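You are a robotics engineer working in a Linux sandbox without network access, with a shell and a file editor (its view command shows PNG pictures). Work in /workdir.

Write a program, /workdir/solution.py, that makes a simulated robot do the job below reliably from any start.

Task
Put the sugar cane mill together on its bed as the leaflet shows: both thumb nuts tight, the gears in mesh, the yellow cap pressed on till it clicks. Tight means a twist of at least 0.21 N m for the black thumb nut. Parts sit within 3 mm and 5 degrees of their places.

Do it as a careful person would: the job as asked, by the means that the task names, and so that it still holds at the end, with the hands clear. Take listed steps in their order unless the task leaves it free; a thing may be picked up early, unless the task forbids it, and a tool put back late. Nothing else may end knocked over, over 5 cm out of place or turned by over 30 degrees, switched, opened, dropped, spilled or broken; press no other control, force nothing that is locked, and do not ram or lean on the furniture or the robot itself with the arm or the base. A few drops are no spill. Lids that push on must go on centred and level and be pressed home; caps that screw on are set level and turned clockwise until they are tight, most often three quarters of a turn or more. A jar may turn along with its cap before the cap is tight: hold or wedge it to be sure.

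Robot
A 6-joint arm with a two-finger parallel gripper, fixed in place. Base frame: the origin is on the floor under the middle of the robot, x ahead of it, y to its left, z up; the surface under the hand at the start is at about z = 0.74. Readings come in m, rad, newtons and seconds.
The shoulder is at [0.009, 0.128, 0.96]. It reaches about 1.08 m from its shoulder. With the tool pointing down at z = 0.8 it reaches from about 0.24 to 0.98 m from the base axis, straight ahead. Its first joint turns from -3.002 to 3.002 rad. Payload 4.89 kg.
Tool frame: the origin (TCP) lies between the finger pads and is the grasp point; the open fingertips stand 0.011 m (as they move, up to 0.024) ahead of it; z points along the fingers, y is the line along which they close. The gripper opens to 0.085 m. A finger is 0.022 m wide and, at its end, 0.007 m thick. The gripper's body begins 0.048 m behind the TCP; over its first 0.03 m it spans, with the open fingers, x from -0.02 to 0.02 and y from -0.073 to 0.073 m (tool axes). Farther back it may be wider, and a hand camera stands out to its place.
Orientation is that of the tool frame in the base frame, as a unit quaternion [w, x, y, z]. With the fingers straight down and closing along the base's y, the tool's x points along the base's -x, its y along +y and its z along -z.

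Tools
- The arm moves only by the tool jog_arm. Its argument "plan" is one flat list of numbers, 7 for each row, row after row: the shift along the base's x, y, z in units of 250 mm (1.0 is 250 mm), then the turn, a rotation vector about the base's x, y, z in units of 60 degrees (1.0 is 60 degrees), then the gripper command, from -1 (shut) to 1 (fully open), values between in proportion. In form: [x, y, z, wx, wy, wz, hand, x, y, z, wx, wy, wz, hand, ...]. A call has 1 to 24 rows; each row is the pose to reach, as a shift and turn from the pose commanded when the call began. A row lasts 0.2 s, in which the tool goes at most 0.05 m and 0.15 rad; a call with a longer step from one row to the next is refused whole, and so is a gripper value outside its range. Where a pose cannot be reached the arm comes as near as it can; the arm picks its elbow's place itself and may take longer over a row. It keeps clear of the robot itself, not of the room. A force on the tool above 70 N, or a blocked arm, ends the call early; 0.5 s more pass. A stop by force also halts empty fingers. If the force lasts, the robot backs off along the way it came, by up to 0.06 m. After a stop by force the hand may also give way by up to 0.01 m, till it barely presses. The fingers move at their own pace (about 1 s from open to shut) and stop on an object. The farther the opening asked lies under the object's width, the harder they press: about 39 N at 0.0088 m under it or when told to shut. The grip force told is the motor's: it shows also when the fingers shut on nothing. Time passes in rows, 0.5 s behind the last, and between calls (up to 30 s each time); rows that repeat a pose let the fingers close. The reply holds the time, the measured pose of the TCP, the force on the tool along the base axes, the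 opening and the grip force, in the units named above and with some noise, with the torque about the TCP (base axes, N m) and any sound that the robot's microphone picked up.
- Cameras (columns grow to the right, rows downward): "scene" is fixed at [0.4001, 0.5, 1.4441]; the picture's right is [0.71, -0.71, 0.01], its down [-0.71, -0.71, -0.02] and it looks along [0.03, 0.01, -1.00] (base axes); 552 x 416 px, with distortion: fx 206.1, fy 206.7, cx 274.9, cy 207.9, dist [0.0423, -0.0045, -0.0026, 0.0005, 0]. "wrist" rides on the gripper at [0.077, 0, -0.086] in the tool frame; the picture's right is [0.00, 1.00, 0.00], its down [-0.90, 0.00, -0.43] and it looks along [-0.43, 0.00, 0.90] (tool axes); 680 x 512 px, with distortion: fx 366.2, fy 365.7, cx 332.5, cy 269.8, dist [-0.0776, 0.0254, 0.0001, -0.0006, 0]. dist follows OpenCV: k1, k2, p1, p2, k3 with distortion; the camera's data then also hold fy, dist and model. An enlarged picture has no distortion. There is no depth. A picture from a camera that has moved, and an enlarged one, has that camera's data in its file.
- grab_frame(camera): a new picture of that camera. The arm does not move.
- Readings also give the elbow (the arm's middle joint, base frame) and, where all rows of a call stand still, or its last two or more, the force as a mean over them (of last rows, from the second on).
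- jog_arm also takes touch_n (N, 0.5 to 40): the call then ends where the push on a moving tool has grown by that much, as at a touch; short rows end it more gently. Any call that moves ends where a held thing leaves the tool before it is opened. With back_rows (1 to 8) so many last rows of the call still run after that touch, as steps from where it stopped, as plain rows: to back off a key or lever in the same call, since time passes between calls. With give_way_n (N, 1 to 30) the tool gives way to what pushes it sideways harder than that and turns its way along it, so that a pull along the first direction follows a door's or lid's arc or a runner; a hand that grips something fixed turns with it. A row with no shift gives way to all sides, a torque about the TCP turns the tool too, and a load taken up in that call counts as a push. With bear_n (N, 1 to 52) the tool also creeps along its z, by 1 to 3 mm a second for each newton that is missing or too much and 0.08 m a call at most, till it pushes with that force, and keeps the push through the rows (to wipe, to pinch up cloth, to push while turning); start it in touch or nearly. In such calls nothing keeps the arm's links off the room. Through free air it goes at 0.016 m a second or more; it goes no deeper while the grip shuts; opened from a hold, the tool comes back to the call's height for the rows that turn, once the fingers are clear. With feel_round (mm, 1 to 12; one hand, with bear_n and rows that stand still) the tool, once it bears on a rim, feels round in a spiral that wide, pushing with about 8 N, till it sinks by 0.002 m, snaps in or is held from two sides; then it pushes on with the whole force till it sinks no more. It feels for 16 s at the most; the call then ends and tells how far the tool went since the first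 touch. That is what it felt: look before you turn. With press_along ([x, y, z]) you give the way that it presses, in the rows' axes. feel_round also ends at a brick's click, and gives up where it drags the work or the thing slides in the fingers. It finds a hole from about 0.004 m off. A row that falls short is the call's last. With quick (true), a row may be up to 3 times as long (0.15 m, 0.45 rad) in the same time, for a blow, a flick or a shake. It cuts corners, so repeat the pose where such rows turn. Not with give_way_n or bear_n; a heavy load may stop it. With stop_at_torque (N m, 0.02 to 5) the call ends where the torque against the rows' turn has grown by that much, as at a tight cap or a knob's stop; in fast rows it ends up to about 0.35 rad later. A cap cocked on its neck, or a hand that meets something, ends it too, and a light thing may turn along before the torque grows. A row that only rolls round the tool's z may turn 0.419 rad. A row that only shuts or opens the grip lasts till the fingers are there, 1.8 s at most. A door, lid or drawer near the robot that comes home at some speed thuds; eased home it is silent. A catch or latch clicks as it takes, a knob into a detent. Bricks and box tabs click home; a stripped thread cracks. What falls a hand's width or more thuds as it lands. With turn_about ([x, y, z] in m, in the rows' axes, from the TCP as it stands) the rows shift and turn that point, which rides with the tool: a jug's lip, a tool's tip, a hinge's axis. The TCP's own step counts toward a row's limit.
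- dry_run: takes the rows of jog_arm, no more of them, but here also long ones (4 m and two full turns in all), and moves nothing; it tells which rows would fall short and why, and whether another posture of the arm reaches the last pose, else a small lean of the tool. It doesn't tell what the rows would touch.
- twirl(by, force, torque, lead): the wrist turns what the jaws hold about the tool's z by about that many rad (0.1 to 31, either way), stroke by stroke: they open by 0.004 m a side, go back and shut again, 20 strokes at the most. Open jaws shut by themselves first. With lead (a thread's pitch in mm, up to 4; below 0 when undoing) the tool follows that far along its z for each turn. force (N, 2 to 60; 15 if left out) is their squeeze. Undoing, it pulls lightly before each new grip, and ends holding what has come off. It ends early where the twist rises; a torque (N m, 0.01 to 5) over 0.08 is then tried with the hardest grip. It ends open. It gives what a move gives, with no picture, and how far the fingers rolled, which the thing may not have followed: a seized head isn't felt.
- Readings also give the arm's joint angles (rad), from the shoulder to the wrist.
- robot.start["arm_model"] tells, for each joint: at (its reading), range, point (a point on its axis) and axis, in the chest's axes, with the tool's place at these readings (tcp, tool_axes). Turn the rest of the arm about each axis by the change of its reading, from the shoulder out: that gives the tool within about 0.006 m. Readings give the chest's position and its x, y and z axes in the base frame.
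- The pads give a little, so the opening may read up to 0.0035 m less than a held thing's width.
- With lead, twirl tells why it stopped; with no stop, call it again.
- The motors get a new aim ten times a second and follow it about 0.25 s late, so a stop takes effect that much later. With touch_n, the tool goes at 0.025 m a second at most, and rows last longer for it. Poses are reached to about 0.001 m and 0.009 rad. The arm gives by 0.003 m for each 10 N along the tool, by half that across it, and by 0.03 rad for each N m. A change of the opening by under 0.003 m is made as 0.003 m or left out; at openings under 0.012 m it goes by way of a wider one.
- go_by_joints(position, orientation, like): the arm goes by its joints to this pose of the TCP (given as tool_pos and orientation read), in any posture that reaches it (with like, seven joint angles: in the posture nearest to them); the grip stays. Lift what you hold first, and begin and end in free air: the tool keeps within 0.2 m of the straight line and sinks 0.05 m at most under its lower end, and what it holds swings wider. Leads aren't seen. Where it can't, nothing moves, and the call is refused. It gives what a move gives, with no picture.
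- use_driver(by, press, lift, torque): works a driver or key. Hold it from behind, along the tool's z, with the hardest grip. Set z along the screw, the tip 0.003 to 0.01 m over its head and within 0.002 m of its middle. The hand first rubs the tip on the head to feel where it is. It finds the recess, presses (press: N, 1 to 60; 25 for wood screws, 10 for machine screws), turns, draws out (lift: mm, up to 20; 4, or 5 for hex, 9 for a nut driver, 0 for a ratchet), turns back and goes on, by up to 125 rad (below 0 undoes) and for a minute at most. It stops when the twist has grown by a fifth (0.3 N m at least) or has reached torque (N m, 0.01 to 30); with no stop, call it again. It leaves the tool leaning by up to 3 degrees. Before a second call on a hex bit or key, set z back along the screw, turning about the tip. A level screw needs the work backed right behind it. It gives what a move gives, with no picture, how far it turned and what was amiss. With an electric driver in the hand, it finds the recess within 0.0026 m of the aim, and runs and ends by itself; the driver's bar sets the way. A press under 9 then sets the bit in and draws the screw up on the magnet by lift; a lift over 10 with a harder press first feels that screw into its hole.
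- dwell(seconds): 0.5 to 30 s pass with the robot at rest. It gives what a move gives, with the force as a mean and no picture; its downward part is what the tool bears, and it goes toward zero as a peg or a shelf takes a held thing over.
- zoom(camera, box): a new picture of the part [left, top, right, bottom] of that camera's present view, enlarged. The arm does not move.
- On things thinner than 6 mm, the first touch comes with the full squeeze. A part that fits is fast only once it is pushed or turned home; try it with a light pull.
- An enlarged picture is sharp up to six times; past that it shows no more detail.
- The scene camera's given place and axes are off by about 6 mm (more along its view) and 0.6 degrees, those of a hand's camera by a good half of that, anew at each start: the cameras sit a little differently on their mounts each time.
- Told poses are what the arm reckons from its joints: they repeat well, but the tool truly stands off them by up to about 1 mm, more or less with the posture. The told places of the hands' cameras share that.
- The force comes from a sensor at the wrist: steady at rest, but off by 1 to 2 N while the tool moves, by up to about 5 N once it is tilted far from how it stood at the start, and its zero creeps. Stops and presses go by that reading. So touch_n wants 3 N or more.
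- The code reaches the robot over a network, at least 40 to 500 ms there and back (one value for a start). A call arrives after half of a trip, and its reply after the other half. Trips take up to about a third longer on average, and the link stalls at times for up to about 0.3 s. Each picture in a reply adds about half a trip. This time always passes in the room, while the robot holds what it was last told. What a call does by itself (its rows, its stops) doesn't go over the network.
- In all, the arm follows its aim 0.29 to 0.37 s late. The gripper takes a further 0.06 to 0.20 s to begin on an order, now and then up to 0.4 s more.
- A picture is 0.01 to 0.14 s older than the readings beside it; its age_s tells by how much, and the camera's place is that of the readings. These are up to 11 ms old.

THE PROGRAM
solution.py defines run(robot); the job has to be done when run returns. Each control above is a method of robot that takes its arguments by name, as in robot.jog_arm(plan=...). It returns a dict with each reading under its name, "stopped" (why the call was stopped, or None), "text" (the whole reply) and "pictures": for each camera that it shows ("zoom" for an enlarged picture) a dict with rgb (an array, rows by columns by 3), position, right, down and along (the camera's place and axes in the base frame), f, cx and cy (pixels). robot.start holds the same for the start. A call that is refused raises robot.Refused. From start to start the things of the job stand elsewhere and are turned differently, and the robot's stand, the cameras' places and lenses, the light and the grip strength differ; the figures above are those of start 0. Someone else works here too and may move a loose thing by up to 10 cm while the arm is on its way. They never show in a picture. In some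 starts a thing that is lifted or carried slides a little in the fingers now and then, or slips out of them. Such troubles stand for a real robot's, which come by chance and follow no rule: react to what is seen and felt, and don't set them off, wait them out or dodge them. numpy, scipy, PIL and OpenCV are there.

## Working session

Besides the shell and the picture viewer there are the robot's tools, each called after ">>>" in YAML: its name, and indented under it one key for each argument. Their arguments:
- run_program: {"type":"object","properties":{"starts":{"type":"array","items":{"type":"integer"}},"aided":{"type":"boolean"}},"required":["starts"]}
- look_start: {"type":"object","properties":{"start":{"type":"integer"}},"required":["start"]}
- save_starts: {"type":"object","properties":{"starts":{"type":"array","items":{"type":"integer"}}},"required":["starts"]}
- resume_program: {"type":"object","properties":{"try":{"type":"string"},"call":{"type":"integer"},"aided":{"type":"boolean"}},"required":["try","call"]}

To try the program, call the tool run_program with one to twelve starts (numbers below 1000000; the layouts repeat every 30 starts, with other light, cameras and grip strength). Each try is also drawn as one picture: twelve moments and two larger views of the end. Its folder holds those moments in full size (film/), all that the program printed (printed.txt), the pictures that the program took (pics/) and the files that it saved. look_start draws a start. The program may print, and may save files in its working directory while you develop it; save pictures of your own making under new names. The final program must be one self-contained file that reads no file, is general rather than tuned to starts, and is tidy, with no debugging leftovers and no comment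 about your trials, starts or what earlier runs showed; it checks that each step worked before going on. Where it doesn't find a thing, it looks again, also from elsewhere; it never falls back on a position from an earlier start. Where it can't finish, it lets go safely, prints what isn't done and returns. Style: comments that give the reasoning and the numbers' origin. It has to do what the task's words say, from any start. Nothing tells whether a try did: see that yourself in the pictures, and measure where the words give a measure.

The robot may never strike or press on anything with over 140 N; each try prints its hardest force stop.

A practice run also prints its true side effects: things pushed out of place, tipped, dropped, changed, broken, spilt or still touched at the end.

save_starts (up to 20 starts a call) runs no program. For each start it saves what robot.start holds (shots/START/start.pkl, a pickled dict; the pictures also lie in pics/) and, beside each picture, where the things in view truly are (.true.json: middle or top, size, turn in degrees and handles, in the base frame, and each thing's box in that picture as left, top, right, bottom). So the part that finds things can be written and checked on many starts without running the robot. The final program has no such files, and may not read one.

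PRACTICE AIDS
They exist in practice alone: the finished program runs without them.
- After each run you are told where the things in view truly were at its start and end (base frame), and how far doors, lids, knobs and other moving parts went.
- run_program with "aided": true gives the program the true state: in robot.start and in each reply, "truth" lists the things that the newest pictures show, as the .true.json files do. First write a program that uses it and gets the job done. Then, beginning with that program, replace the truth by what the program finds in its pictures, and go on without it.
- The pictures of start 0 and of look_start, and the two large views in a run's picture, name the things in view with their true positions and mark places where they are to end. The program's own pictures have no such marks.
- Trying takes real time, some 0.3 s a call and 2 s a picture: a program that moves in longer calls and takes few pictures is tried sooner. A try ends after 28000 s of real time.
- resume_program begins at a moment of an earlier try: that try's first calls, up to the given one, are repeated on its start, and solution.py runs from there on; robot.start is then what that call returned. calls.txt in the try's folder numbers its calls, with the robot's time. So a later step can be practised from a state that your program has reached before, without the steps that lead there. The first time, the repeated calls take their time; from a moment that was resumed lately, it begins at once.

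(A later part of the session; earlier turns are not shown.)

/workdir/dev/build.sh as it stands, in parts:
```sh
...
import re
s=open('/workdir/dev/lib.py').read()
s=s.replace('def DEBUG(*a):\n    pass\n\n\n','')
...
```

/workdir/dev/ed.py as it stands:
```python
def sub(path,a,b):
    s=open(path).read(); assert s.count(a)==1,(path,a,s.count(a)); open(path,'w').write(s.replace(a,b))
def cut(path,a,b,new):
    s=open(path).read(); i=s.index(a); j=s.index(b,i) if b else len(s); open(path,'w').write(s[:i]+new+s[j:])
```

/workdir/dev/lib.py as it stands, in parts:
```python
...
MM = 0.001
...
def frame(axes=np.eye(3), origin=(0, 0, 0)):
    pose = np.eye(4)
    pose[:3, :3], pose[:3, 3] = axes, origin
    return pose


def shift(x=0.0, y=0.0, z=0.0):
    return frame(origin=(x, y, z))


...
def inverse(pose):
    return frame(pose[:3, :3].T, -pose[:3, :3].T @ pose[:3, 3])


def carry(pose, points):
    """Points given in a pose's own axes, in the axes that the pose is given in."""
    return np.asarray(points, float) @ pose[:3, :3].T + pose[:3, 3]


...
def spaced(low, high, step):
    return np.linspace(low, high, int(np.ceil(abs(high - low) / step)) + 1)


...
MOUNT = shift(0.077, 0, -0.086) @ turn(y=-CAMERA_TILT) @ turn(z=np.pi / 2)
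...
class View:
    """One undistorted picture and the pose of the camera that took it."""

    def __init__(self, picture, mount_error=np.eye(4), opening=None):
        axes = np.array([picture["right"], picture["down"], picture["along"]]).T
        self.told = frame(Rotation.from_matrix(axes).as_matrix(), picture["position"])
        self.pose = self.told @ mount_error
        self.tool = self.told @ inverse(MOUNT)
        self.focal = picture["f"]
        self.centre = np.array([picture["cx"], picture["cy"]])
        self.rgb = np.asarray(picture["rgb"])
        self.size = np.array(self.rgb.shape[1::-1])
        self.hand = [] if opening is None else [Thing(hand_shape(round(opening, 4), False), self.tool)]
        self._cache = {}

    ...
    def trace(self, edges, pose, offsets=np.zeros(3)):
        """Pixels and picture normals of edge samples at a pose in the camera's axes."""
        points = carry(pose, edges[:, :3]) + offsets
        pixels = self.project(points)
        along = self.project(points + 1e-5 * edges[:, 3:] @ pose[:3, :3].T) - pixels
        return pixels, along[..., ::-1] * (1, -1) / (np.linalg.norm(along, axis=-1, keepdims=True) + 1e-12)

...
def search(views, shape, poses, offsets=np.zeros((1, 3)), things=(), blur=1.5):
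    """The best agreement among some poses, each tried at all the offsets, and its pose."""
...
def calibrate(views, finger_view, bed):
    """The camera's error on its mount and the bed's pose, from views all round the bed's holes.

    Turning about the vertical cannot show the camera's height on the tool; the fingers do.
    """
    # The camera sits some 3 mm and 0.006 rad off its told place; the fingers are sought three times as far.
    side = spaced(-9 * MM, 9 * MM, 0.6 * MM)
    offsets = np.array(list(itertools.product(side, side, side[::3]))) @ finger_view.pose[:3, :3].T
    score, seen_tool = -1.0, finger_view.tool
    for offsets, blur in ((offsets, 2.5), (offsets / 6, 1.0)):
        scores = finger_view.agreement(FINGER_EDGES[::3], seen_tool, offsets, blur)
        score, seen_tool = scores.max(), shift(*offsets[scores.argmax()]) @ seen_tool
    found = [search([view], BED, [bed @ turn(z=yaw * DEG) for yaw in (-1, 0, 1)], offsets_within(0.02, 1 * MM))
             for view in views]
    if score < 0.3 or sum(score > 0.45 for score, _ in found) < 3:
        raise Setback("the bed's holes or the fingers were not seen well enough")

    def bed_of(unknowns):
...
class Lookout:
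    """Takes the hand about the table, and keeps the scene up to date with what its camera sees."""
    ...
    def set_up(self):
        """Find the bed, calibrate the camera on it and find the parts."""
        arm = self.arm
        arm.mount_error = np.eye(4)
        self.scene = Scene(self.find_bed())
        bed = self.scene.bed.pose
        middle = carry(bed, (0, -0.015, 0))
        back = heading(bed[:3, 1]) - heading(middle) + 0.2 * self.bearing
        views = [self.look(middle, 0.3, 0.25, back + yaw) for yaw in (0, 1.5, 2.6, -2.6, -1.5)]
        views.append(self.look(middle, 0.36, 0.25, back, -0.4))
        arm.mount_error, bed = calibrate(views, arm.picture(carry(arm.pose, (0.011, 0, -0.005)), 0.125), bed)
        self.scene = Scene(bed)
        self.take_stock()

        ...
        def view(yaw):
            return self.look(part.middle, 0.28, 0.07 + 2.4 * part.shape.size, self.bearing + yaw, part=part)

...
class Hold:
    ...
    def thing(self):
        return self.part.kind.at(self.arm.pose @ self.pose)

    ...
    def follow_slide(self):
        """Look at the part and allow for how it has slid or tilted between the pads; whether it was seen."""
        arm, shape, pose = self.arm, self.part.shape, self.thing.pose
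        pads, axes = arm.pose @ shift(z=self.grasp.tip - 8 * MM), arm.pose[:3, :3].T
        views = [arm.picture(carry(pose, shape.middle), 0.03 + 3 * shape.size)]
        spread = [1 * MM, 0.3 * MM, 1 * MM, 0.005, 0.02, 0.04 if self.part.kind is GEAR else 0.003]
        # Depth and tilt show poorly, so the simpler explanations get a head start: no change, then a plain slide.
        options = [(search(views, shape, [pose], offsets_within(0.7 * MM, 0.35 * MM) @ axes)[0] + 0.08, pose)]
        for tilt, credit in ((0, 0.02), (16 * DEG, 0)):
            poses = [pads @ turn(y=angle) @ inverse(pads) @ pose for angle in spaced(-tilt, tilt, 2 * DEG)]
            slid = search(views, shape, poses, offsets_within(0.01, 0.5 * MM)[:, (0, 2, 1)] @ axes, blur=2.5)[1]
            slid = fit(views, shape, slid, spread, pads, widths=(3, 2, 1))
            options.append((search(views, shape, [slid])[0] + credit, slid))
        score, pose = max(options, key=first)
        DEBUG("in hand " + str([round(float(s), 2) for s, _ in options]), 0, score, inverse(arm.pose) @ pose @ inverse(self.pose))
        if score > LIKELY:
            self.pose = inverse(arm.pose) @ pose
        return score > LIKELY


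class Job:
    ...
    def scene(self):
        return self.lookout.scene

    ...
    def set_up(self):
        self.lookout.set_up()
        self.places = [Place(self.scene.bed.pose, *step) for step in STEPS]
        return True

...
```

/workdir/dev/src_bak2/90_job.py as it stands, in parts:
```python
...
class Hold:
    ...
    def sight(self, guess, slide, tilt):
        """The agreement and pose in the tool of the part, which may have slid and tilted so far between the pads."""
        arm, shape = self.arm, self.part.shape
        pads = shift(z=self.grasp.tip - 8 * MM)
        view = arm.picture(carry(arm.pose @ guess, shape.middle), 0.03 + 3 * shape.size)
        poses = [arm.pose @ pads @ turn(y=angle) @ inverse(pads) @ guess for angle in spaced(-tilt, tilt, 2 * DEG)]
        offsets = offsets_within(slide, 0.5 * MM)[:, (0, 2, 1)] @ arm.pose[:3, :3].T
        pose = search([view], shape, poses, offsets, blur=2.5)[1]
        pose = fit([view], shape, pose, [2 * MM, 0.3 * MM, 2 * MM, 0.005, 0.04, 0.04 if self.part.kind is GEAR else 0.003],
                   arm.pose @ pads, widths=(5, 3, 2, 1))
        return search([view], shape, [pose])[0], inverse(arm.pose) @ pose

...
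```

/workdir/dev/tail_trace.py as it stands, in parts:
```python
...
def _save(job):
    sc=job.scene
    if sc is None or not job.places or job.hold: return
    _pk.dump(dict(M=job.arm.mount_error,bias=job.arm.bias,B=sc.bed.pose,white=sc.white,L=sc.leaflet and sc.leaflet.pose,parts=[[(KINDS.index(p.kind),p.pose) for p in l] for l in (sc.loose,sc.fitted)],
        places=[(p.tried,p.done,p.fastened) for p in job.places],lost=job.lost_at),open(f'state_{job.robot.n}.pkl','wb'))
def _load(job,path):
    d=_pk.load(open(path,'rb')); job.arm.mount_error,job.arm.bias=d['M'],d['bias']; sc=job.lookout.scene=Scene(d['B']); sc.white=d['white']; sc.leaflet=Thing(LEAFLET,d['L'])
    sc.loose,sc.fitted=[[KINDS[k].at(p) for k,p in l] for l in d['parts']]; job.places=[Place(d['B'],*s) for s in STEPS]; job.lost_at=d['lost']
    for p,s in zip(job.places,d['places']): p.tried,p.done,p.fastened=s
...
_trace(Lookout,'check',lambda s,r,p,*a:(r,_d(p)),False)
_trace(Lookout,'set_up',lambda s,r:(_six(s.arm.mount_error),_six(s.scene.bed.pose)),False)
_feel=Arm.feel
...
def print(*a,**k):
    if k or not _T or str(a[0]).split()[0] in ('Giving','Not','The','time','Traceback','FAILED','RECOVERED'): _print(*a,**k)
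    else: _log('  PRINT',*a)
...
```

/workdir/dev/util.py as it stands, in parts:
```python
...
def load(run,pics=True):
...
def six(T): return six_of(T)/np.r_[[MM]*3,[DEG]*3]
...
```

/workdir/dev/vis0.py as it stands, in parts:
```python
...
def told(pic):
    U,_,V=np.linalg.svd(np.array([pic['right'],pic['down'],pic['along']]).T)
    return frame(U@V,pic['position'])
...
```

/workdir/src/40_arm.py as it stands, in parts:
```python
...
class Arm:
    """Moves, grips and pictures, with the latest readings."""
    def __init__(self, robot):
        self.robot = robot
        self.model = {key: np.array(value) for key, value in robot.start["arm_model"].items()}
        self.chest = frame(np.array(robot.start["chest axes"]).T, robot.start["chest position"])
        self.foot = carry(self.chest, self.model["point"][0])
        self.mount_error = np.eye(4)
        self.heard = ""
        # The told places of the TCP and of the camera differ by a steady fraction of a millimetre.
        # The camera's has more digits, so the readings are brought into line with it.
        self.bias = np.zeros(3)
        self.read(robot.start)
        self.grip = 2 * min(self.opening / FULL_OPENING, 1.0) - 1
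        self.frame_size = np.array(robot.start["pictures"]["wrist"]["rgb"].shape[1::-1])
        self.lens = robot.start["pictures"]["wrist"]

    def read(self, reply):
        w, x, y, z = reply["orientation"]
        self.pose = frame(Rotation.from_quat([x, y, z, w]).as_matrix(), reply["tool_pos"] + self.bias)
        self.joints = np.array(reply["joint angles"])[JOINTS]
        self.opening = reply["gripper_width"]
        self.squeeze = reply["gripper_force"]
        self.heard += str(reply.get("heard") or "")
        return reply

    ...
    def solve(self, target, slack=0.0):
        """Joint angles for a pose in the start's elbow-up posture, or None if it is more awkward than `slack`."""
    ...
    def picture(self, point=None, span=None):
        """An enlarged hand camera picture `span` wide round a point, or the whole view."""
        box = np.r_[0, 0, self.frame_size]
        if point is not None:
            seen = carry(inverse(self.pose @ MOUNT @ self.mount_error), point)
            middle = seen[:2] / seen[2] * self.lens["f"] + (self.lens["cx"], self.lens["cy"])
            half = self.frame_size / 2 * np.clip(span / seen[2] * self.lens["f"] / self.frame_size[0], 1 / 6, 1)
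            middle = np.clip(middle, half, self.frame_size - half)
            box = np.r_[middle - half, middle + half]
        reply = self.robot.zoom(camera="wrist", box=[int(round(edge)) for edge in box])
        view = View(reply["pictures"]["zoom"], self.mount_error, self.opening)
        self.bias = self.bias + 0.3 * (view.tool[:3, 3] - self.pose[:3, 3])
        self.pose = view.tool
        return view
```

```bash
cd /workdir && cat runs/021_start43/trace.txt | cut -c1-220 | head -150
```

```text
[  18     36] take_stock 
[  18     36] survey 
[  36     85]       confirm king roller 0.75 [0.6 0.1 0.1 0.1 0.1 8. ]
[  36     85]    check -> (True, '<king roller [-201.  144.   32.] tilt 0>')
[  38     87]       confirm pillar 0.85 [ 0.6  0.9  0.4 -0.2  0.   0. ]
[  38     87]    check -> (True, '<pillar [-295.  172.    1.] tilt 0>')
[  38     87] survey 
[  64    155]       confirm study [(0.86, 0), (0.86, 0)] 0.86 [-0.1  1.   0.9  0.   0.   0. ]
[  64    155]    check -> (True, '<pillar [-173. -219.    2.] tilt 0>')
[  64    155]    take_stock -> []
[  64    155]    set_up -> (array([ 2.6 ,  1.63, -9.38,  0.16, -0.18, -0.21]), array([438.14, 649.75, 771.98,   0.  ,   0.  , -44.98]))
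[  64    155] go_at strainer 
[  64    155] inspect <strainer [-447.  -85.  -24.] tilt 0> 
[  67    167]       confirm bush 0.86 [ 1.  1. -0.  0. -0. -0.]
[  68    167]       confirm strainer 0.91 [ 0.1  0.9 -0.1 -0.  -0.  -0. ]
[  68    167]    check -> (True, '<strainer [-448.  -84.  -24.] tilt 0>')
[  68    167] take <strainer at [-448.  -84.  -24.] worth 6.0 lean 0 w 38 open 50 slide 0 lifts True goal_up True> 
[  71    171]       confirm strainer 0.9 [ 0.1  0.1  0.4 -0.  -0.  -0. ]
[  74    176]    grip -> (37.4, 33.1, array([ 0.3,  0.1, -0.2,  0.1,  0.3,  0.1]))
[  77    184]       in hand [0.93, 0.87, 0.85] 0.93 [ 0.6  0.3 -0.2  0.1  0.1  0.1]
[  79    188]    carry_over -> [-0.1  0.6  3.8 -0.1 -0.1  0.2]
[  80    191]       touch after 15.6 of 18.3 at 3 N
[  80    191]    lower -> (True, array([-0.1,  0.1,  0.2, -0.1, -0.1,  0.2]))
[  84    196]       on_place strainer 0.89 [ 0.   0.2 -0.1 -0.   0.   0. ]
[  84    196]   PRINT strainer: fitted
[  84    196] go_at bush 
[  84    196] inspect <bush [-166.  -68.  -24.] tilt 0> 
[  87    199]       confirm bush 0.92 [ 0.4  1.   0.   0.  -0.   0. ]
[  87    199]    check -> (True, '<bush [-166.  -67.  -24.] tilt 0>')
[  87    199] take <bush at [-166.  -67.  -24.] worth 5.8 lean 0 w 28 open 35 slide 0 lifts True goal_up True> 
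[  90    204]       confirm bush 0.91 [-0.1  0.3  0.3  0.  -0.   0. ]
[  93    209]    grip -> (27.3, 32.3, array([ 0.2, -0.4, -0.2,  0.1,  0.1, -0. ]))
[  95    212]       in hand [0.94, 0.92, 0.9] 0.94 [-0.1  0.   0.1  0.   0.   0.1]
[  97    216]    carry_over -> [-0.2 -0.3  3.9 -0.1  0.1 -0.1]
[  98    219]       touch after 15.5 of 18.4 at 3 N
[  98    219]    lower -> (True, array([-0. ,  0.3,  0.4, -0.1,  0.1, -0.1]))
[ 102    225]       on_place bush 0.92 [ 0.3  0.   0.4  0.   0.  -0. ]
[ 102    225]   PRINT bush: fitted
[ 102    225] go_at bush 
[ 102    225] inspect <bush [-290.  -41.  -24.] tilt 0> 
[ 104    229]       confirm rack 0.92 [ 0.3  0.4 -0.1  0.1 -0.1  0.1]
[ 104    229]       confirm bush 0.74 [ 0.3  0.  -0.   0.   0.  -0. ]
[ 105    229]       confirm bush 0.92 [-0.7 -0.3  0.1  0.1 -0.  -0. ]
[ 105    229]    check -> (True, '<bush [-290.  -42.  -24.] tilt 0>')
[ 105    229] take <bush at [-290.  -42.  -24.] worth 6.0 lean 0 w 28 open 40 slide 0 lifts True goal_up True> 
[ 108    233]       confirm bush 0.91 [-0.1  0.7  0.3  0.1 -0.1  0. ]
[ 111    238]    grip -> (26.9, 33.7, array([ 0.3,  0.3,  0.1, -0.2,  0.2,  0.1]))
[ 113    245]       in hand [0.92, 0.9, 0.88] 0.92 [ 0.3 -0.5  0.   0.1 -0.   0.1]
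[ 115    249]    carry_over -> [-0.5  0.1  4.4  0.1 -0.5  0. ]
[ 116    251]       touch after 5.7 of 18.9 at 3 N
[ 117    254]       touch after 10.4 of 13.3 at 6 N
[ 117    254]    lower -> (True, array([0.3, 0.9, 0.4, 0.2, 0. , 0. ]))
[ 121    259]       on_place bush 0.91 [-0.9 -0.2  0.6  0.   0.  -0. ]
[ 121    259]   PRINT bush: fitted
[ 121    259] go_at bush 
[ 121    259] inspect <bush [-377.  101.  -24.] tilt 0> 
[ 124    263]       confirm bush 0.84 [ 0.3  1.7  0.1 -0.  -0.   0. ]
[ 124    263]    check -> (True, '<bush [-378.  102.  -24.] tilt 0>')
[ 124    263] make_way <bush [-378.  102.  -24.] tilt 0> 0.0015 
[ 124    263] take <bush at [-378.  102.  -24.] worth 4.5 lean 30 w 28 open 40 slide 0 lifts True goal_up True> 
[ 127    274]       confirm bush 0.86 [ 0.   0.4  0.7  0.1 -0.  -0. ]
[ 130    280]    grip -> (27.3, 33.3, array([-0.2,  1.1,  0.5, -0.1, -0.2,  0. ]))
[ 130    280] put_down [-311.  -81.  -34.] 
[ 132    284]       in hand [0.86, 0.8, 0.78] 0.86 [ 0.3 -0.2  0.1  0.   0.   0.1]
[ 134    288]    carry_over -> [-0.4 -0.3  4.4  0.   0.  -0.1]
[ 135    290]       touch after 3.6 of 12.4 at 3.0 N
[ 137    293] go_at bush 
[ 137    293] inspect <bush [-311.  -81.  -23.] tilt 0> 
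[ 140    297]       confirm rack 0.92 [-0.2 -0.2  0.1  0.1  0.1  0.1]
[ 141    297]       confirm bush 0.93 [-0.4 -1.2 -0.2  0.  -0.   0. ]
[ 141    297]    check -> (True, '<bush [-311.  -82.  -23.] tilt 0>')
[ 141    297] take <bush at [-311.  -82.  -23.] worth 6.0 lean 0 w 28 open 40 slide 0 lifts True goal_up True> 
[ 144    301]       confirm bush 0.92 [ 0.1  0.5 -0.1 -0.  -0.   0. ]
[ 147    306]    grip -> (27.7, 34.0, array([ 0.2, -0.2,  0.1, -0.1,  0.1, -0.1]))
[ 149    315]       in hand [0.93, 0.9, 0.88] 0.93 [-0.2 -0.4 -0.  -0.  -0.   0. ]
[ 151    319]    carry_over -> [ 0.1  0.4  4.2  0.1 -0.2 -0.2]
[ 152    322]       touch after 15.7 of 18.7 at 3 N
[ 152    322]    lower -> (True, array([ 0.6,  0.1,  0.5,  0.1, -0.2, -0.2]))
[ 156    328]       on_place bush 0.9 [-0.1 -0.4  0.3  0.  -0.   0. ]
[ 156    328]   PRINT bush: fitted
[ 156    328] go_at king roller 
[ 156    328] inspect <king roller [-201.  144.   32.] tilt 0> 
[ 158    332]       confirm pillar 0.71 [-0.2 -1.3  0.  -0.   0.   0. ]
[ 159    332]       confirm king roller 0.77 [-0.2 -0.1 -0.   0.   0.1  1.6]
[ 159    332]    check -> (True, '<king roller [-201.  144.   32.] tilt 0>')
[ 160    332]       square 0.53 [-0.4  0.4 -0.   0.   0.   0. ]
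[ 160    332] make_way <king roller [-201.  144.   32.] tilt 0> 0.0015 
[ 160    332] take <king roller at [-201.  144.   32.] worth 5.3 lean 20 w 46 open 58 slide 0 lifts True goal_up True> 
[ 163    343]       confirm king roller 0.71 [ 0.3 -0.7  0.1  0.1  0.1 -1.4]
[ 166    350]    grip -> (46.0, 35.4, array([-0.4, -0.3, -0.6,  0.1, -0. ,  0.1]))
[ 166    350] put_down [-261. -130.  -34.] 
[ 168    356]       in hand [0.8, 0.74, 0.73] 0.8 [ 0.3 -0.4  0.   0.1  0.   0. ]
[ 170    359]    carry_over -> [ 0.5 -0.2  4.4 -0.4  0.  -0.1]
[ 171    361]       touch after 4.2 of 12.4 at 3.0 N
[ 173    365] go_at king roller 
[ 173    365] inspect <king roller [-262. -131.   32.] tilt 0> 
[ 176    368]       confirm rack 0.9 [ 0.3 -0.5 -0.1  0.1 -0.  -0. ]
[ 176    368]       confirm side roller 0.75 [ 0.5  0.1  0.   0.   0.1 -7.2]
[ 177    368]       confirm king roller 0.77 [ 0.7  1.3 -0.   0.  -0.3  1.5]
[ 177    368]    check -> (True, '<king roller [-263. -132.   32.] tilt 0>')
[ 178    368]       square 0.5 [ 0.  0.  0.  0.  0. 88.]
[ 178    368] take <king roller at [-263. -132.   32.] worth 5.8 lean 0 w 8 open 20 slide 0 lifts True goal_up True> 
[ 181    374]       confirm king roller 0.81 [ 0.1 -0.4 -0.   0.  -0.2  0.6]
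[ 184    381]    grip -> (8.6, 38.8, array([ 0. , -0.3, -0.4,  0. ,  0. , -0. ]))
[ 187    389]       in hand [0.74, 0.72, 0.7] 0.74 [ 0.2  0.9 -0.2  0.1 -0.   0.1]
[ 189    392]    carry_over -> [-0.1 -1.   4.4  0.1  0.  -0.1]
[ 190    396]       touch after 20.3 of 22.9 at 3 N
[ 190    396]    lower -> (True, array([ 0.2, -0.4,  0.1,  0.1,  0. , -0.1]))
[ 194    402]       on_place king roller 0.74 [ 1.   0.4  0.4  0.2 -0.1  0.6]
[ 194    402]   PRINT king roller: fitted
[ 194    402] go_at side roller 
[ 194    402] inspect <side roller [-34. 111.  18.] tilt 0> 
[ 197    404]       confirm side roller 0.81 [ 0.9  0.1  0.2 -0.1  0.2  6.1]
[ 197    404]    check -> (True, '<side roller [-35. 112.  18.] tilt 0>')
[ 198    404]       square 0.78 [ 0.6 -0.1  0.   0.   0.   0. ]
[ 198    404] take <side roller at [-35. 112.  18.] worth 6.0 lean 0 w 8 open 20 slide 0 lifts True goal_up True> 
[ 201    409]       confirm side roller 0.76 [ 0.3 -0.3 -0.   0.   0.1  0.3]
[ 204    414]    grip -> (8.6, 38.9, array([-0.1, -0.1, -0.4,  0.4, -0.2,  0.1]))
[ 206    420]       in hand [0.82, 0.77, 0.75] 0.82 [ 1.1  1.2 -0.2 -0.  -0.   0. ]
[ 208    424]    carry_over -> [ 0.8 -0.1  3.9  0.2  0.1  0. ]
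[ 209    425]       touch after 3.5 of 22.4 at 3 N
[ 210    427]       touch after 0.3 of 18.9 at 6 N
[ 212    445]       touch after 0.8 of 18.2 at 4 N
[ 213    446]       touch after 0.4 of 18.3 at 6 N
[ 215    465]       touch after 0.8 of 17.5 at 4 N
[ 216    466]       touch after 0.4 of 17.5 at 6 N
[ 218    485]       touch after 0.2 of 16.6 at 4 N
[ 219    486]       touch after 0.9 of 16.6 at 6 N
[ 219    486]    lower -> (False, array([ 1.1,  2.4, 14.1,  0.2, -0. ,  0. ]))
[ 221    489]       in hand [0.45, 0.48, 0.72] 0.72 [ 2.6 -0.5 -6.8  0.4 -3.2  0. ]
[ 223    493]    carry_over -> [ 0.3 -0.3  3.6 -0.  -0.1  0. ]
[ 224    496]       touch after 14.3 of 22.1 at 3 N
[ 225    497]       touch after 0.2 of 7.8 at 6 N
[ 225    497]    lower -> (True, array([-0.1, -0.1,  5.2, -0. , -0.1,  0. ]))
[ 229    502]       on_place side roller 0.83 [ 0.6 -0.4  1.7 -0.1  0.2  0.2]
[ 229    502]   PRINT side roller: fitted
[ 229    502] go_at side roller 
[ 229    502] inspect <side roller [-369. -210.   18.] tilt 0> 
[ 232    508]       confirm side roller 0.83 [ 0.1  0.6  0.  -0.2 -0.  -0.5]
[ 232    508]    check -> (True, '<side roller [-369. -209.   18.] tilt 0>')
[ 233    508]       square 0.73 [0.1 0.4 0.  0.  0.  0. ]
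[ 233    508] take <side roller at [-369. -209.   18.] worth 5.9 lean 0 w 8 open 20 slide 0 lifts True goal_up True> 
[ 236    514]       confirm side roller 0.8 [ 0.1  0.2 -0.1  0.  -0.2  0.3]
[ 239    519]    grip -> (8.6, 38.8, array([-0.1, -0.5, -0.4, -0. ,  0.1,  0.1]))
[ 242    532]       in hand [0.78, 0.71, 0.7] 0.78 [ 1.3  0.6  0.1 -0.1 -0.   0.1]
[ 244    536]    carry_over -> [ 0.7  0.5  4.1  0.2  0.1 -0.2]
[ 245    540]       touch after 19.8 of 22.6 at 3 N
[ 245    540]    lower -> (True, array([ 0.4,  0.2,  0.3,  0.2,  0.1, -0.2]))
[ 249    545]       on_place side roller 0.82 [ 0.1 -1.2  1.9 -0.   0.3  0. ]
[ 249    545]   PRINT side roller: fitted
```

```bash
cd /workdir && cp -r src dev/src_bak7 && cat > /tmp/e1.py <<'E'
import sys; sys.path.insert(0,'/workdir/dev')
from ed import *
V='/workdir/src/30_vision.py'; A='/workdir/src/40_arm.py'; L='/workdir/src/80_look.py'; J='/workdir/src/90_job.py'; F='/workdir/src/50_find.py'
sub(V,'def __init__(self, picture, mount_error=np.eye(4), opening=None):','def __init__(self, picture, mount_error=np.eye(4), opening=None, mount=MOUNT):')
sub(V,'self.tool = self.told @ inverse(MOUNT)','self.tool = self.told @ inverse(mount)')
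sub(A,'''        self.mount_error = np.eye(4)
        self.heard = ""
        # The told places of the TCP and of the camera differ by a steady fraction of a millimetre.
        # The camera's has more digits, so the readings are brought into line with it.
        self.bias = np.zeros(3)
''','''        self.mount, self.mount_error = MOUNT, np.eye(4)     # where the camera is told to sit, and how far it is off
        self.heard = ""
        # The TCP's readings are off the camera's told places by a steady fraction of a millimetre.
        # The camera's have more digits, so the readings are brought into line with them.
        self.bias = np.zeros(3)
        self.pairs = []         # for each picture, the TCP's reading and the camera's told place
''')
sub(A,'''        self.pose = frame(Rotation.from_quat([x, y, z, w]).as_matrix(), reply["tool_pos"] + self.bias)
''','''        self.reading = frame(Rotation.from_quat([x, y, z, w]).as_matrix(), reply["tool_pos"])
        self.pose = shift(*self.bias) @ self.reading
''')
sub(A,'self.pose @ MOUNT @ self.mount_error','self.pose @ self.mount @ self.mount_error')
cut(A,'        view = View(reply["pictures"]["zoom"]',None,'''        view = View(reply["pictures"]["zoom"], self.mount_error, self.opening, self.mount)
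        self.pairs.append((self.reading, view.told[:3, 3]))
        self.bias = self.bias + 0.3 * (view.tool[:3, 3] - self.reading[:3, 3] - self.bias)
        self.pose = view.tool
        return view

    def find_mount(self):
        """Work out where this robot's camera is told to sit, from pictures taken with the hand turned all ways.

        A mount that differs from the usual one turns with the hand, while the readings' bias does not.
        """
        slopes = np.vstack([np.c_[np.eye(3), reading[:3, :3]] for reading, _ in self.pairs])
        misses = np.concatenate([told - (reading @ MOUNT)[:3, 3] for reading, told in self.pairs])
        # Against readings that are good to 0.2 mm, the bias is some 0.5 mm and a mount may differ by 3 mm.
        prior = np.diag(np.repeat([0.2 / 0.5, 0.2 / 3], 3) ** 2)
        self.bias, change = np.linalg.solve(slopes.T @ slopes + prior, slopes.T @ misses).reshape(2, 3)
        self.mount = shift(*change) @ MOUNT

''')
sub(L,'''        arm.mount_error, bed = calibrate(''','''        arm.find_mount()
        arm.mount_error, bed = calibrate(''')
sub(J,'''        arm, shape, pose = self.arm, self.part.shape, self.thing.pose
        pads, axes = arm.pose @ shift(z=self.grasp.tip - 8 * MM), arm.pose[:3, :3].T
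        views = [arm.picture(carry(pose, shape.middle), 0.03 + 3 * shape.size)]
''','''        arm, shape = self.arm, self.part.shape
        views = [arm.picture(self.thing.middle, 0.03 + 3 * shape.size)]
        pose, pads, axes = self.thing.pose, arm.pose @ shift(z=self.grasp.tip - 8 * MM), arm.pose[:3, :3].T
''')
sub(F,'''the fingers are sought three times as far.
    side = spaced(-9 * MM, 9 * MM, 0.6 * MM)
    offsets = np.array(list(itertools.product(side, side, side[::3]))) @ finger_view.pose[:3, :3].T
''','''the fingers are sought four times as far,
    # and six times along its view.
    side, depths = spaced(-12 * MM, 12 * MM, 0.6 * MM), spaced(-18 * MM, 18 * MM, 1.8 * MM)
    offsets = np.array(list(itertools.product(side, side, depths))) @ finger_view.pose[:3, :3].T
''')
sub(F,'(offsets / 6, 1.0)','(offsets / 8, 1.0)')
E
python3 /tmp/e1.py && sed -i "s/dict(M=job.arm.mount_error,/dict(mount=job.arm.mount,M=job.arm.mount_error,/; s/job.arm.mount_error,job.arm.bias=d\['M'\],d\['bias'\];/job.arm.mount_error,job.arm.bias=d['M'],d['bias']; job.arm.mount=d.get('mount',MOUNT);/; s/(_six(s.arm.mount_error),_six(s.scene.bed.pose))/(_six(s.arm.mount_error),_six(s.scene.bed.pose),_six(s.arm.mount@inverse(MOUNT))[:3])/" dev/tail_trace.py && tail -c 200 src/40_arm.py | cat -A | tail -4; head -3 src/50_find.py | cat -A; dev/build.sh dev/tail_trace.py
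cat > dev/t_cal.py <<'E'
# replay the recorded set-up calls through the current code
from util import *
import lib,time
class Replay:
    Refused=KeyError
    def __init__(s,L): s.L=L; s.start=L[0][2]; s.i=0
    def __getattr__(s,name):
        def call(**kw):
            s.i+=1; assert s.L[s.i][0]==name,(s.i,name,s.L[s.i][0]); return s.L[s.i][2]
        return call
def head(run,n=30):
    out=[]; f=open(run+'/rec.pkl','rb')
    for _ in range(n):
        nm,kw,d=pickle.load(f)
        for v in (d.get('pictures') or {}).values(): v['rgb']=cv2.imdecode(v['rgb'],1)
        out.append((nm,kw,d))
    return out
if __name__=='__main__':
  Lookout.take_stock=lambda s:None
  for run in sys.argv[1:]:
    L=head(run); arm=Arm(Replay(L)); lk=Lookout(arm); t=time.time()
    try: lk.set_up()
    except AssertionError as e: print(run,'diverged',e); continue
    print(run[-12:],'mount',six(arm.mount@inverse(MOUNT))[:3],'bias',arm.bias*1e3,'err',six(arm.mount_error),'bed',six(lk.scene.bed.pose),round(time.time()-t,1))
    print('      was',[l.split('set_up ->')[1].strip() for l in open(run+'/trace.txt') if 'set_up ->' in l])
E
cd dev && python3 t_cal.py ../runs/02[01]_* ../runs/019_*
```

```text
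= np.diag(np.repeat([0.2 / 0.5, 0.2 / 3], 3) ** 2)$
        self.bias, change = np.linalg.solve(slopes.T @ slopes + prior, slopes.T @ misses).reshape(2, 3)$
        self.mount = shift(*change) @ MOUNT$
$
# ---------------------------------------------------------------------------- finding things$
$
def offsets_within(reach, step):$
/020_start14 mount [-0.22  0.03  0.01] bias [-0.73  0.11 -0.13] err [ 1.08 -4.92 -8.05 -0.12  0.47 -0.06] bed [543.83 545.45 776.2    0.     0.   -45.05] 3.6
      was ['(array([ 1.13, -4.59, -7.99, -0.04,  0.46, -0.06]), array([543.84, 545.45, 776.04,   0.  ,   0.  , -45.05]))']
/020_start46 mount [-0.23  0.04  0.08] bias [-0.57  0.79 -0.23] err [ 1.05  0.38 -5.78  0.04 -0.27  0.06] bed [ 472.94 -614.6   774.16   -0.     -0.   -135.07] 3.0
      was ['(array([ 1.11,  0.69, -5.67,  0.11, -0.28,  0.06]), array([ 472.94, -614.61,  773.96,   -0.  ,   -0.  , -135.07]))']
s/020_start5 mount [-0.12  0.   -0.04] bias [-0.19 -0.8  -0.25] err [-2.67  0.32  3.47 -0.5  -0.05  0.19] bed [819.32 -50.57 773.59  -0.    -0.   -90.  ] 3.2
      was ['(array([-2.67,  0.51,  3.46, -0.46, -0.05,  0.19]), array([819.32, -50.57, 773.52,   0.  ,   0.  , -90.  ]))']
s/020_start9 mount [-0.17  0.09 -0.25] bias [ 0.54  0.62 -0.42] err [-1.98  0.78 -3.44 -0.    0.06 -0.44] bed [579.66 581.25 773.89   0.     0.   -44.93] 3.5
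      was ['(array([-1.84,  1.13, -3.57,  0.06,  0.03, -0.44]), array([579.66, 581.24, 773.86,   0.  ,   0.  , -44.93]))']
/021_start33 mount [-0.2   0.04  0.46] bias [-0.69 -0.68  0.12] err [-3.99 -0.99  1.8  -0.01 -0.31 -0.09] bed [543.48 401.72 773.44   0.     0.   -44.9 ] 2.6
      was ['(array([-3.9 , -0.9 ,  2.17,  0.03, -0.33, -0.07]), array([543.49, 401.72, 773.13,   0.  ,   0.  , -44.93]))']
/021_start43 mount [-1.13  0.03  1.99] bias [-0.71 -0.29 -0.31] err [  2.55   0.72 -11.09  -0.15  -0.17  -0.22] bed [438.1  649.72 773.63   0.     0.   -44.97] 2.6
      was ['(array([ 2.6 ,  1.63, -9.38,  0.16, -0.18, -0.21]), array([438.14, 649.75, 771.98,   0.  ,   0.  , -44.98]))']
/021_start45 mount [-0.22  0.03 -0.13] bias [-0.59  0.23 -0.24] err [-0.6  -4.38  0.71 -0.27  0.31 -0.1 ] bed [473.59 545.05 774.49   0.     0.   -44.98] 2.7
      was ['(array([-0.38, -4.11,  0.78, -0.21,  0.27,  0.02]), array([473.61, 545.03, 774.33,   0.  ,   0.  , -45.11]))']
/021_start48 mount [-0.26  0.08  0.3 ] bias [-0.72  0.02  0.2 ] err [-0.52 -2.59 -6.51 -0.2   0.19 -0.15] bed [437.9  580.07 774.89   0.     0.   -45.08] 3.0
      was ['(array([-0.39, -2.33, -6.22, -0.13,  0.16, -0.14]), array([437.91, 580.07, 774.58,   0.  ,   0.  , -45.09]))']
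/019_start37 mount [-0.3   0.06  0.05] bias [-0.38 -0.71 -0.09] err [ 0.94  2.05 -8.38 -0.47 -0.07  0.32] bed [499.48 569.2  774.51   0.     0.    -0.06] 2.9
      was ['(array([ 1.03,  2.48, -8.26, -0.37, -0.08,  0.32]), array([499.49, 569.2 , 774.25,   0.  ,   0.  ,  -0.06]))']
/019_start38 mount [-0.14 -0.07  0.62] bias [0.33 0.8  0.28] err [-3.39 -0.12  1.89  0.06  0.09  0.11] bed [543.99 615.04 773.44   0.     0.   -44.98] 3.0
      was ['(array([-3.5 , -0.16,  2.38,  0.08,  0.11,  0.1 ]), array([544.  , 615.05, 773.08,   0.  ,   0.  , -44.97]))']
/019_start41 mount [-0.23  0.1   0.1 ] bias [-0.53 -0.28  0.06] err [ 2.23  2.38 -4.74  0.32 -0.01 -0.4 ] bed [544.42 544.72 775.26   0.     0.   -44.94] 2.9
      was ['(array([ 2.38,  2.68, -4.61,  0.39, -0.04, -0.4 ]), array([544.43, 544.71, 775.05,   0.  ,   0.  , -44.95]))']
/019_start42 mount [-0.27 -0.02 -0.43] bias [ 0.55 -0.09 -0.6 ] err [-3.06 -5.06  0.45 -0.1  -0.26  0.06] bed [ 670.97 -299.81  774.39   -0.     -0.    -90.  ] 2.8
      was ['(array([-3.08, -4.48,  0.18,  0.01, -0.25,  0.06]), array([ 670.95, -299.81,  774.37,   -0.  ,   -0.  ,  -90.01]))']
```

```bash
cd /workdir && cat runs/021_start43/trace.txt | cut -c1-200 | sed -n '151,300p' | grep -v "confirm\|inspect\|check ->" | head -90; grep -h "lower ->" -B0 runs/02*/trace.txt runs/01[89]*/trace.txt | wc -l; for f in runs/02*/trace.txt runs/01[89]*/trace.txt; do grep -A2 "lower ->" $f | grep -B2 "on_place top plate" | grep -v "^--" | tr '\n' ' ' | sed 's/\[ *[0-9]* *[0-9]*\]//g' | cut -c1-220; echo; done
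```

```text
[ 249    545] go_at pillar 
[ 252    551] take <pillar at [-173. -219.    2.] worth 6.0 lean 0 w 22 open 34 slide 0 lifts True goal_up True> 
[ 258    561]    grip -> (21.8, 36.7, array([-0.8, -0.2, -0.4, -0.1, -0.3,  0.4]))
[ 260    566]       in hand [0.86, 0.8, 0.78] 0.86 [ 0.5 -0.5 -0.   0.1 -0.1  0.2]
[ 262    569]    carry_over -> [-0.1 -0.6  4.2  0.  -0.2 -0.1]
[ 265    585]       touch after 103.0 of 106.7 at 3 N
[ 265    585]    lower -> (True, array([ 0.2, -0.4,  1.2,  0. , -0.2, -0.1]))
[ 269    590]       on_place pillar 0.85 [-0.3  0.1  0.6  0.   0.1 -0. ]
[ 269    590]   PRINT pillar: fitted
[ 269    590] go_at pillar 
[ 272    593] make_way <pillar [-295.  172.    1.] tilt 0> 0.0015 
[ 272    593] take <pillar at [-295.  172.    1.] worth 4.5 lean 30 w 22 open 34 slide 0 lifts True goal_up True> 
[ 278    615]    grip -> (21.1, 33.4, array([-0.2, -0.3,  0.3,  0. ,  0. ,  0.2]))
[ 278    615] put_down [-286. -106.  -34.] 
[ 280    620]       in hand [0.55, 0.49, 0.37] 0.55 [ 0.9 -0.2  0.3  0.1 -0.1  0.1]
[ 282    622]    carry_over -> [-0.1  0.8  4.1  0.2  0.  -0.2]
[ 283    624]       touch after 3.6 of 12.1 at 3.0 N
[ 285    628] go_at pillar 
[ 289    632] take <pillar at [-287. -106.    2.] worth 6.0 lean 0 w 22 open 34 slide 0 lifts True goal_up True> 
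[ 295    643]    grip -> (21.1, 34.5, array([ 0. , -0. ,  0.1,  0.1, -0.3,  0.1]))
[ 298    652]       in hand [0.88, 0.83, 0.81] 0.88 [-0.4 -0.4  0.1  0.1  0.1  0.2]
[ 300    655]    carry_over -> [-0.4 -0.5  3.7 -0.2 -0.2 -0.1]
[ 301    660]       touch after 23.0 of 106.2 at 3 N
[ 302    661]       touch after 0.1 of 83.2 at 6 N
[ 304    672]       touch after 0.0 of 3.1 at 4 N
[ 304    672]    lower -> (True, array([ 0.2,  0.1,  0.6,  0.2,  0.2, -0.1]))
[ 308    677]       on_place pillar 0.84 [-0.7 -0.4  1.5  0.   0.  -0. ]
[ 308    677]   PRINT pillar: fitted
[ 308    677] go_at top plate 
[ 311    680] take <top plate at [354.   5. -29.] worth 5.6 lean 0 w 44 open 56 slide 0 lifts True goal_up True> 
[ 317    691]    grip -> (44.1, 36.6, array([-0.5,  0.2, -0.4, -0.2, -0.2,  0.1]))
[ 320    705]       in hand [0.75, 0.7, 0.68] 0.75 [ 1.1 -1.  -0.4  0.1  0.   0.1]
[ 322    708]    carry_over -> [-0.1  0.   3.4  0.1 -0.1 -0.1]
[ 323    713]       touch after 27.8 of 60.9 at 3 N
[ 324    718]       touch after 25.2 of 33.1 at 6 N
[ 324    718]    lower -> (True, array([ 0.7,  0.5,  5.4,  0. , -0.6, -0.1]))
[ 328    723]       on_place top plate 0.68 [-0.2 -0.8  1.6  0.  -0.5  0.1]
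[ 328    723]   PRINT top plate: fitted
[ 328    723] go_at thumb nut 
[ 331    728] take <thumb nut at [382.  97. -27.] worth 6.0 lean 0 w 30 open 42 slide 0 lifts True goal_up True> 
[ 337    738]    grip -> (30.0, 35.2, array([ 0.1,  0.1,  1. , -0.2, -0. ,  0.3]))
[ 340    748]       in hand [0.88, 0.83, 0.81] 0.88 [ 0.4  0.2 -0.1  0.  -0.   0.1]
[ 342    752]    carry_over -> [-0.2  0.4  4.1 -0.  -0.2  0. ]
[ 343    755]       touch after 16.2 of 19.1 at 3 N
[ 343    755]    lower -> (True, array([ 0.7,  0.3,  7.9, -0. , -0.2,  0. ]))
[ 345    890]       ** twirl None the twist at the wrist rose to the torque asked for
[ 345    890]    tighten -> (True, 2.2)
[ 349    896]       on_place thumb nut 0.74 [-0.2  0.2  2.6 -0.  -0.  -0. ]
[ 349    896]   PRINT thumb nut: fitted
[ 349    896] go_at thumb nut 
[ 352    901] take <thumb nut at [ 414. -124.  -26.] worth 6.0 lean 0 w 30 open 42 slide 0 lifts True goal_up True> 
[ 358    910]    grip -> (30.0, 33.5, array([-0.1, -0.5, -0.4,  0.5, -0.1, -0.3]))
[ 360    917]       in hand [0.87, 0.81, 0.79] 0.87 [ 0.2 -0.3  0.2 -0.   0.   0. ]
[ 362    921]    carry_over -> [-0.5  0.2  3.1 -0.   0.1 -0. ]
[ 363    924]       touch after 12.8 of 18.1 at 3 N
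[ 364    925]       touch after 0.1 of 5.3 at 6 N
[ 364    925]    lower -> (True, array([ 0.1,  0.1, 10.2, -0. ,  0. , -0. ]))
[ 367   1118]       ** twirl None the grip shut on nothing
[ 368   1120]       ** twirl None the jaws are shut, and hold nothing
[ 369   1122]       ** twirl None the jaws are shut, and hold nothing
[ 369   1122]    tighten -> (False, 23.0)
[ 373   1128]       on_place thumb nut 0.74 [-0.8 -0.2 10.9  0.1 -0.3  0. ]
[ 373   1128]   !! go_at it is not fast
[ 373   1128]   PRINT thumb nut: it is not fast
[ 373   1128] go_at thumb nut 
[ 375   1130]       on_place thumb nut 0.83 [-0.9 -0.3 10.7  0.1 -0.3 -0. ]
[ 375   1130] in_place thumb nut [<<run_path>.Grasp object at 0 0.010685610123342903 
[ 379   1140]    grip -> (29.3, 31.5, array([-0.3,  0.1, -0.8, -0. , -0.3, -0. ]))
[ 380   1141]       touch after 0.0 of 5.7 at 3 N
[ 381   1142]       touch after 0.1 of 5.7 at 6 N
[ 381   1142]    lower -> (True, array([-0.1,  0.2, 10.7,  0.1,  0.1,  0. ]))
[ 384   1272]       ** twirl None the grip shut on nothing
[ 385   1274]       ** twirl None the jaws are shut, and hold nothing
[ 386   1276]       ** twirl None the jaws are shut, and hold nothing
[ 386   1276]    tighten -> (False, 22.6)
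[ 390   1282]       on_place thumb nut 0.82 [-0.8  0.2 12.7  0.1 -0.3 -0. ]
[ 390   1282]   !! go_at it is not fast
[ 390   1282]   PRINT thumb nut: it is not fast
[ 390   1282] go_at thumb nut 
[ 392   1287]       on_place thumb nut 0.76 [-0.9 -0.1 11.2  0.1 -0.3 -0. ]
[ 392   1287] in_place thumb nut [<<run_path>.Grasp object at 0 0.011244940293362538 
[ 396   1296]    grip -> (29.6, 33.6, array([-0.1, -0.2,  0.4, -0.2,  0.2, -0.3]))
[ 397   1298]       touch after 0.1 of 6.2 at 3 N
[ 398   1299]       touch after 0.0 of 6.2 at 6 N
[ 398   1299]    lower -> (True, array([-0.1, -0. , 11.2,  0.2,  0. ,  0.3]))
[ 401   1456]       ** twirl None the grip shut on nothing
[ 402   1458]       ** twirl None the jaws are shut, and hold nothing
[ 403   1460]       ** twirl None the jaws are shut, and hold nothing
[ 403   1460]    tighten -> (False, 23.3)
[ 407   1466]       on_place thumb nut 0.72 [-0.6  0.1 10.9  0.2 -0.4  0. ]
453
    lower -> (True, array([-0.4,  0.4, -0.5, -0.1, -0. , -0.1]))        on_place top plate 0.74 [ 0.1 -0.1 -0.4 -0.   0.  -0.4] 

    lower -> (True, array([ 0.2,  0.3,  0.7,  0.1, -0.1, -0.2]))        on_place top plate 0.67 [ 0.4 -0.2  0.4  0.  -0.1 -0.1] 

    lower -> (True, array([ 0. , -0.3,  0.6, -0. , -0.1, -0.1]))        on_place top plate 0.67 [ 0.5 -0.4  0.1 -0.   0.1  0.1] 

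    lower -> (True, array([ 0.3,  0.9,  5.4, -0.1, -0.7,  0.4]))        on_place top plate 0.72 [-0.2  0.4 -0.1  0.   0.1  0.2] 


    lower -> (True, array([ 0.7,  0.5,  5.4,  0. , -0.6, -0.1]))        on_place top plate 0.68 [-0.2 -0.8  1.6  0.  -0.5  0.1] 

    lower -> (True, array([-0.2, -0.1,  0.2,  0.1, -0.1,  0.1]))        on_place top plate 0.74 [ 0.1 -0.  -0.2  0.  -0.   0.1] 

    lower -> (True, array([ 0.1, -0.1, -0.1, -0. , -0.1,  0.1]))        on_place top plate 0.74 [ 0.4  0.2  0.3 -0.  -0.  -0. ] 

    lower -> (True, array([-0.5,  0.1, -0.1, -0.1,  0.1,  0.1]))        on_place top plate 0.7 [ 0.1  0.5 -0.1 -0.   0.   0.1] 


    lower -> (True, array([-0.1,  0.3,  0. ,  0.1, -0.2, -0.1]))        on_place top plate 0.73 [ 0.1  0.2 -0.2 -0.  -0.  -0.3] 


    lower -> (True, array([-0.1,  0.3, -0.1,  0.2,  0. , -0.2]))        on_place top plate 0.69 [ 0.3 -0.2 -0.6  0.   0.  -0.2] 


    lower -> (True, array([ 0.6, -0.4,  0.3, -0. , -0.4,  0.4]))        on_place top plate 0.71 [-0.4 -0.5 -0.1  0.  -0.   0.3] 

    lower -> (True, array([ 0.3,  0.7,  0.5, -0.1,  0.2,  0. ]))        on_place top plate 0.73 [ 0.1 -0.9  0.4  0.  -0.  -0. ] 
```

```bash
cd /workdir && cat > dev/t_drops.py <<'E'
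import re,glob,numpy as np
for f in sorted(glob.glob('/workdir/runs/0*/trace.txt')):
    L=open(f).read().splitlines(); kind=None
    for i,l in enumerate(L):
        m=re.search(r'\] take <(.*?) at',l)
        if m: kind=m.group(1); ti=i
        m=re.search(r'\] take_stock \[(.*?)\]',l)
        if m and kind and any('left the' in x or 'leaves' in x or 'slip' in x for x in L[ti:i]):
            p=np.array(m.group(1).split(),float); q=None
            for x in L[i:]:
                mm=re.search(r"check -> \(True, '<"+kind+r" \[(.*?)\] tilt (\d+)",x)
                if mm: q=np.array(mm.group(1).split(),float); t=mm.group(2)
                if 'take_stock ->' in x: miss=x.split('->')[1]; break
            print(f[14:-10],kind.ljust(12),p,'->',q,'' if q is None else f'd {np.linalg.norm((q-p)[:2]):.0f} tilt {t}',miss); kind=None
E
python3 dev/t_drops.py
```

```text
013_start16 thumb nut    [279. -48. 109.] -> [306. -50. -26.] d 27 tilt 0  []
013_start16 gear         [406. -38. 110.] -> [408. -38. -23.] d 2 tilt 0  []
013_start16 gear         [ 381. -181.   61.] -> [ 383. -180.  -23.] d 2 tilt 0  []
015_start0 thumb nut    [380.  32.  -5.] -> [388.  41. -26.] d 12 tilt 0  []
015_start0 crank        [210. -63. 112.] -> [248. -92.  -5.] d 48 tilt 0  []
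015_start17 crank        [ -55. -176.   84.] -> [ -78. -210.   -5.] d 41 tilt 0  []
015_start4 pillar       [-160.  -46.  122.] -> None   ['pillar']
016_start13 thumb nut    [42. 87. 13.] -> [ 45. 120. -26.] d 33 tilt 0  []
016_start3 bush         [-189.   63.   19.] -> [-183.  101.  -21.] d 38 tilt 65  []
018_start35 bush         [ 0. -0. 25.] -> [16. 33. 14.] d 37 tilt 165  []
019_start37 thumb nut    [  59. -145.   32.] -> [ -35. -140.  -26.] d 94 tilt 0  []
019_start37 gear         [ 50. -53. 112.] -> [  56. -117.  -23.] d 64 tilt 0  []
019_start37 crank        [ 53. -62. 134.] -> [  53. -112.   -5.] d 50 tilt 0  []
020_start14 top plate    [387.  97.  66.] -> [389.  98. -29.] d 2 tilt 0  []
020_start14 gear         [210.  80.   6.] -> [212.  62. -23.] d 18 tilt 0  []
020_start14 gear         [206.  64.  48.] -> [213.  63. -23.] d 7 tilt 0  []
021_start33 side roller  [-118. -163.   73.] -> None   ['side roller']
021_start45 gear         [ 54. 109.  -8.] -> [121.  97. -22.] d 68 tilt 0  []
021_start45 cap          [  0. -27. 144.] -> None   ['cap']
021_start48 bush         [ 40. -98.  37.] -> [  58. -124.  -23.] d 32 tilt 0  []
021_start48 gear         [  50. -149.   64.] -> [  50. -150.  -23.] d 1 tilt 0  []
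021_start48 gear         [  50. -150.   59.] -> [  50. -150.  -23.] d 0 tilt 0  []
```

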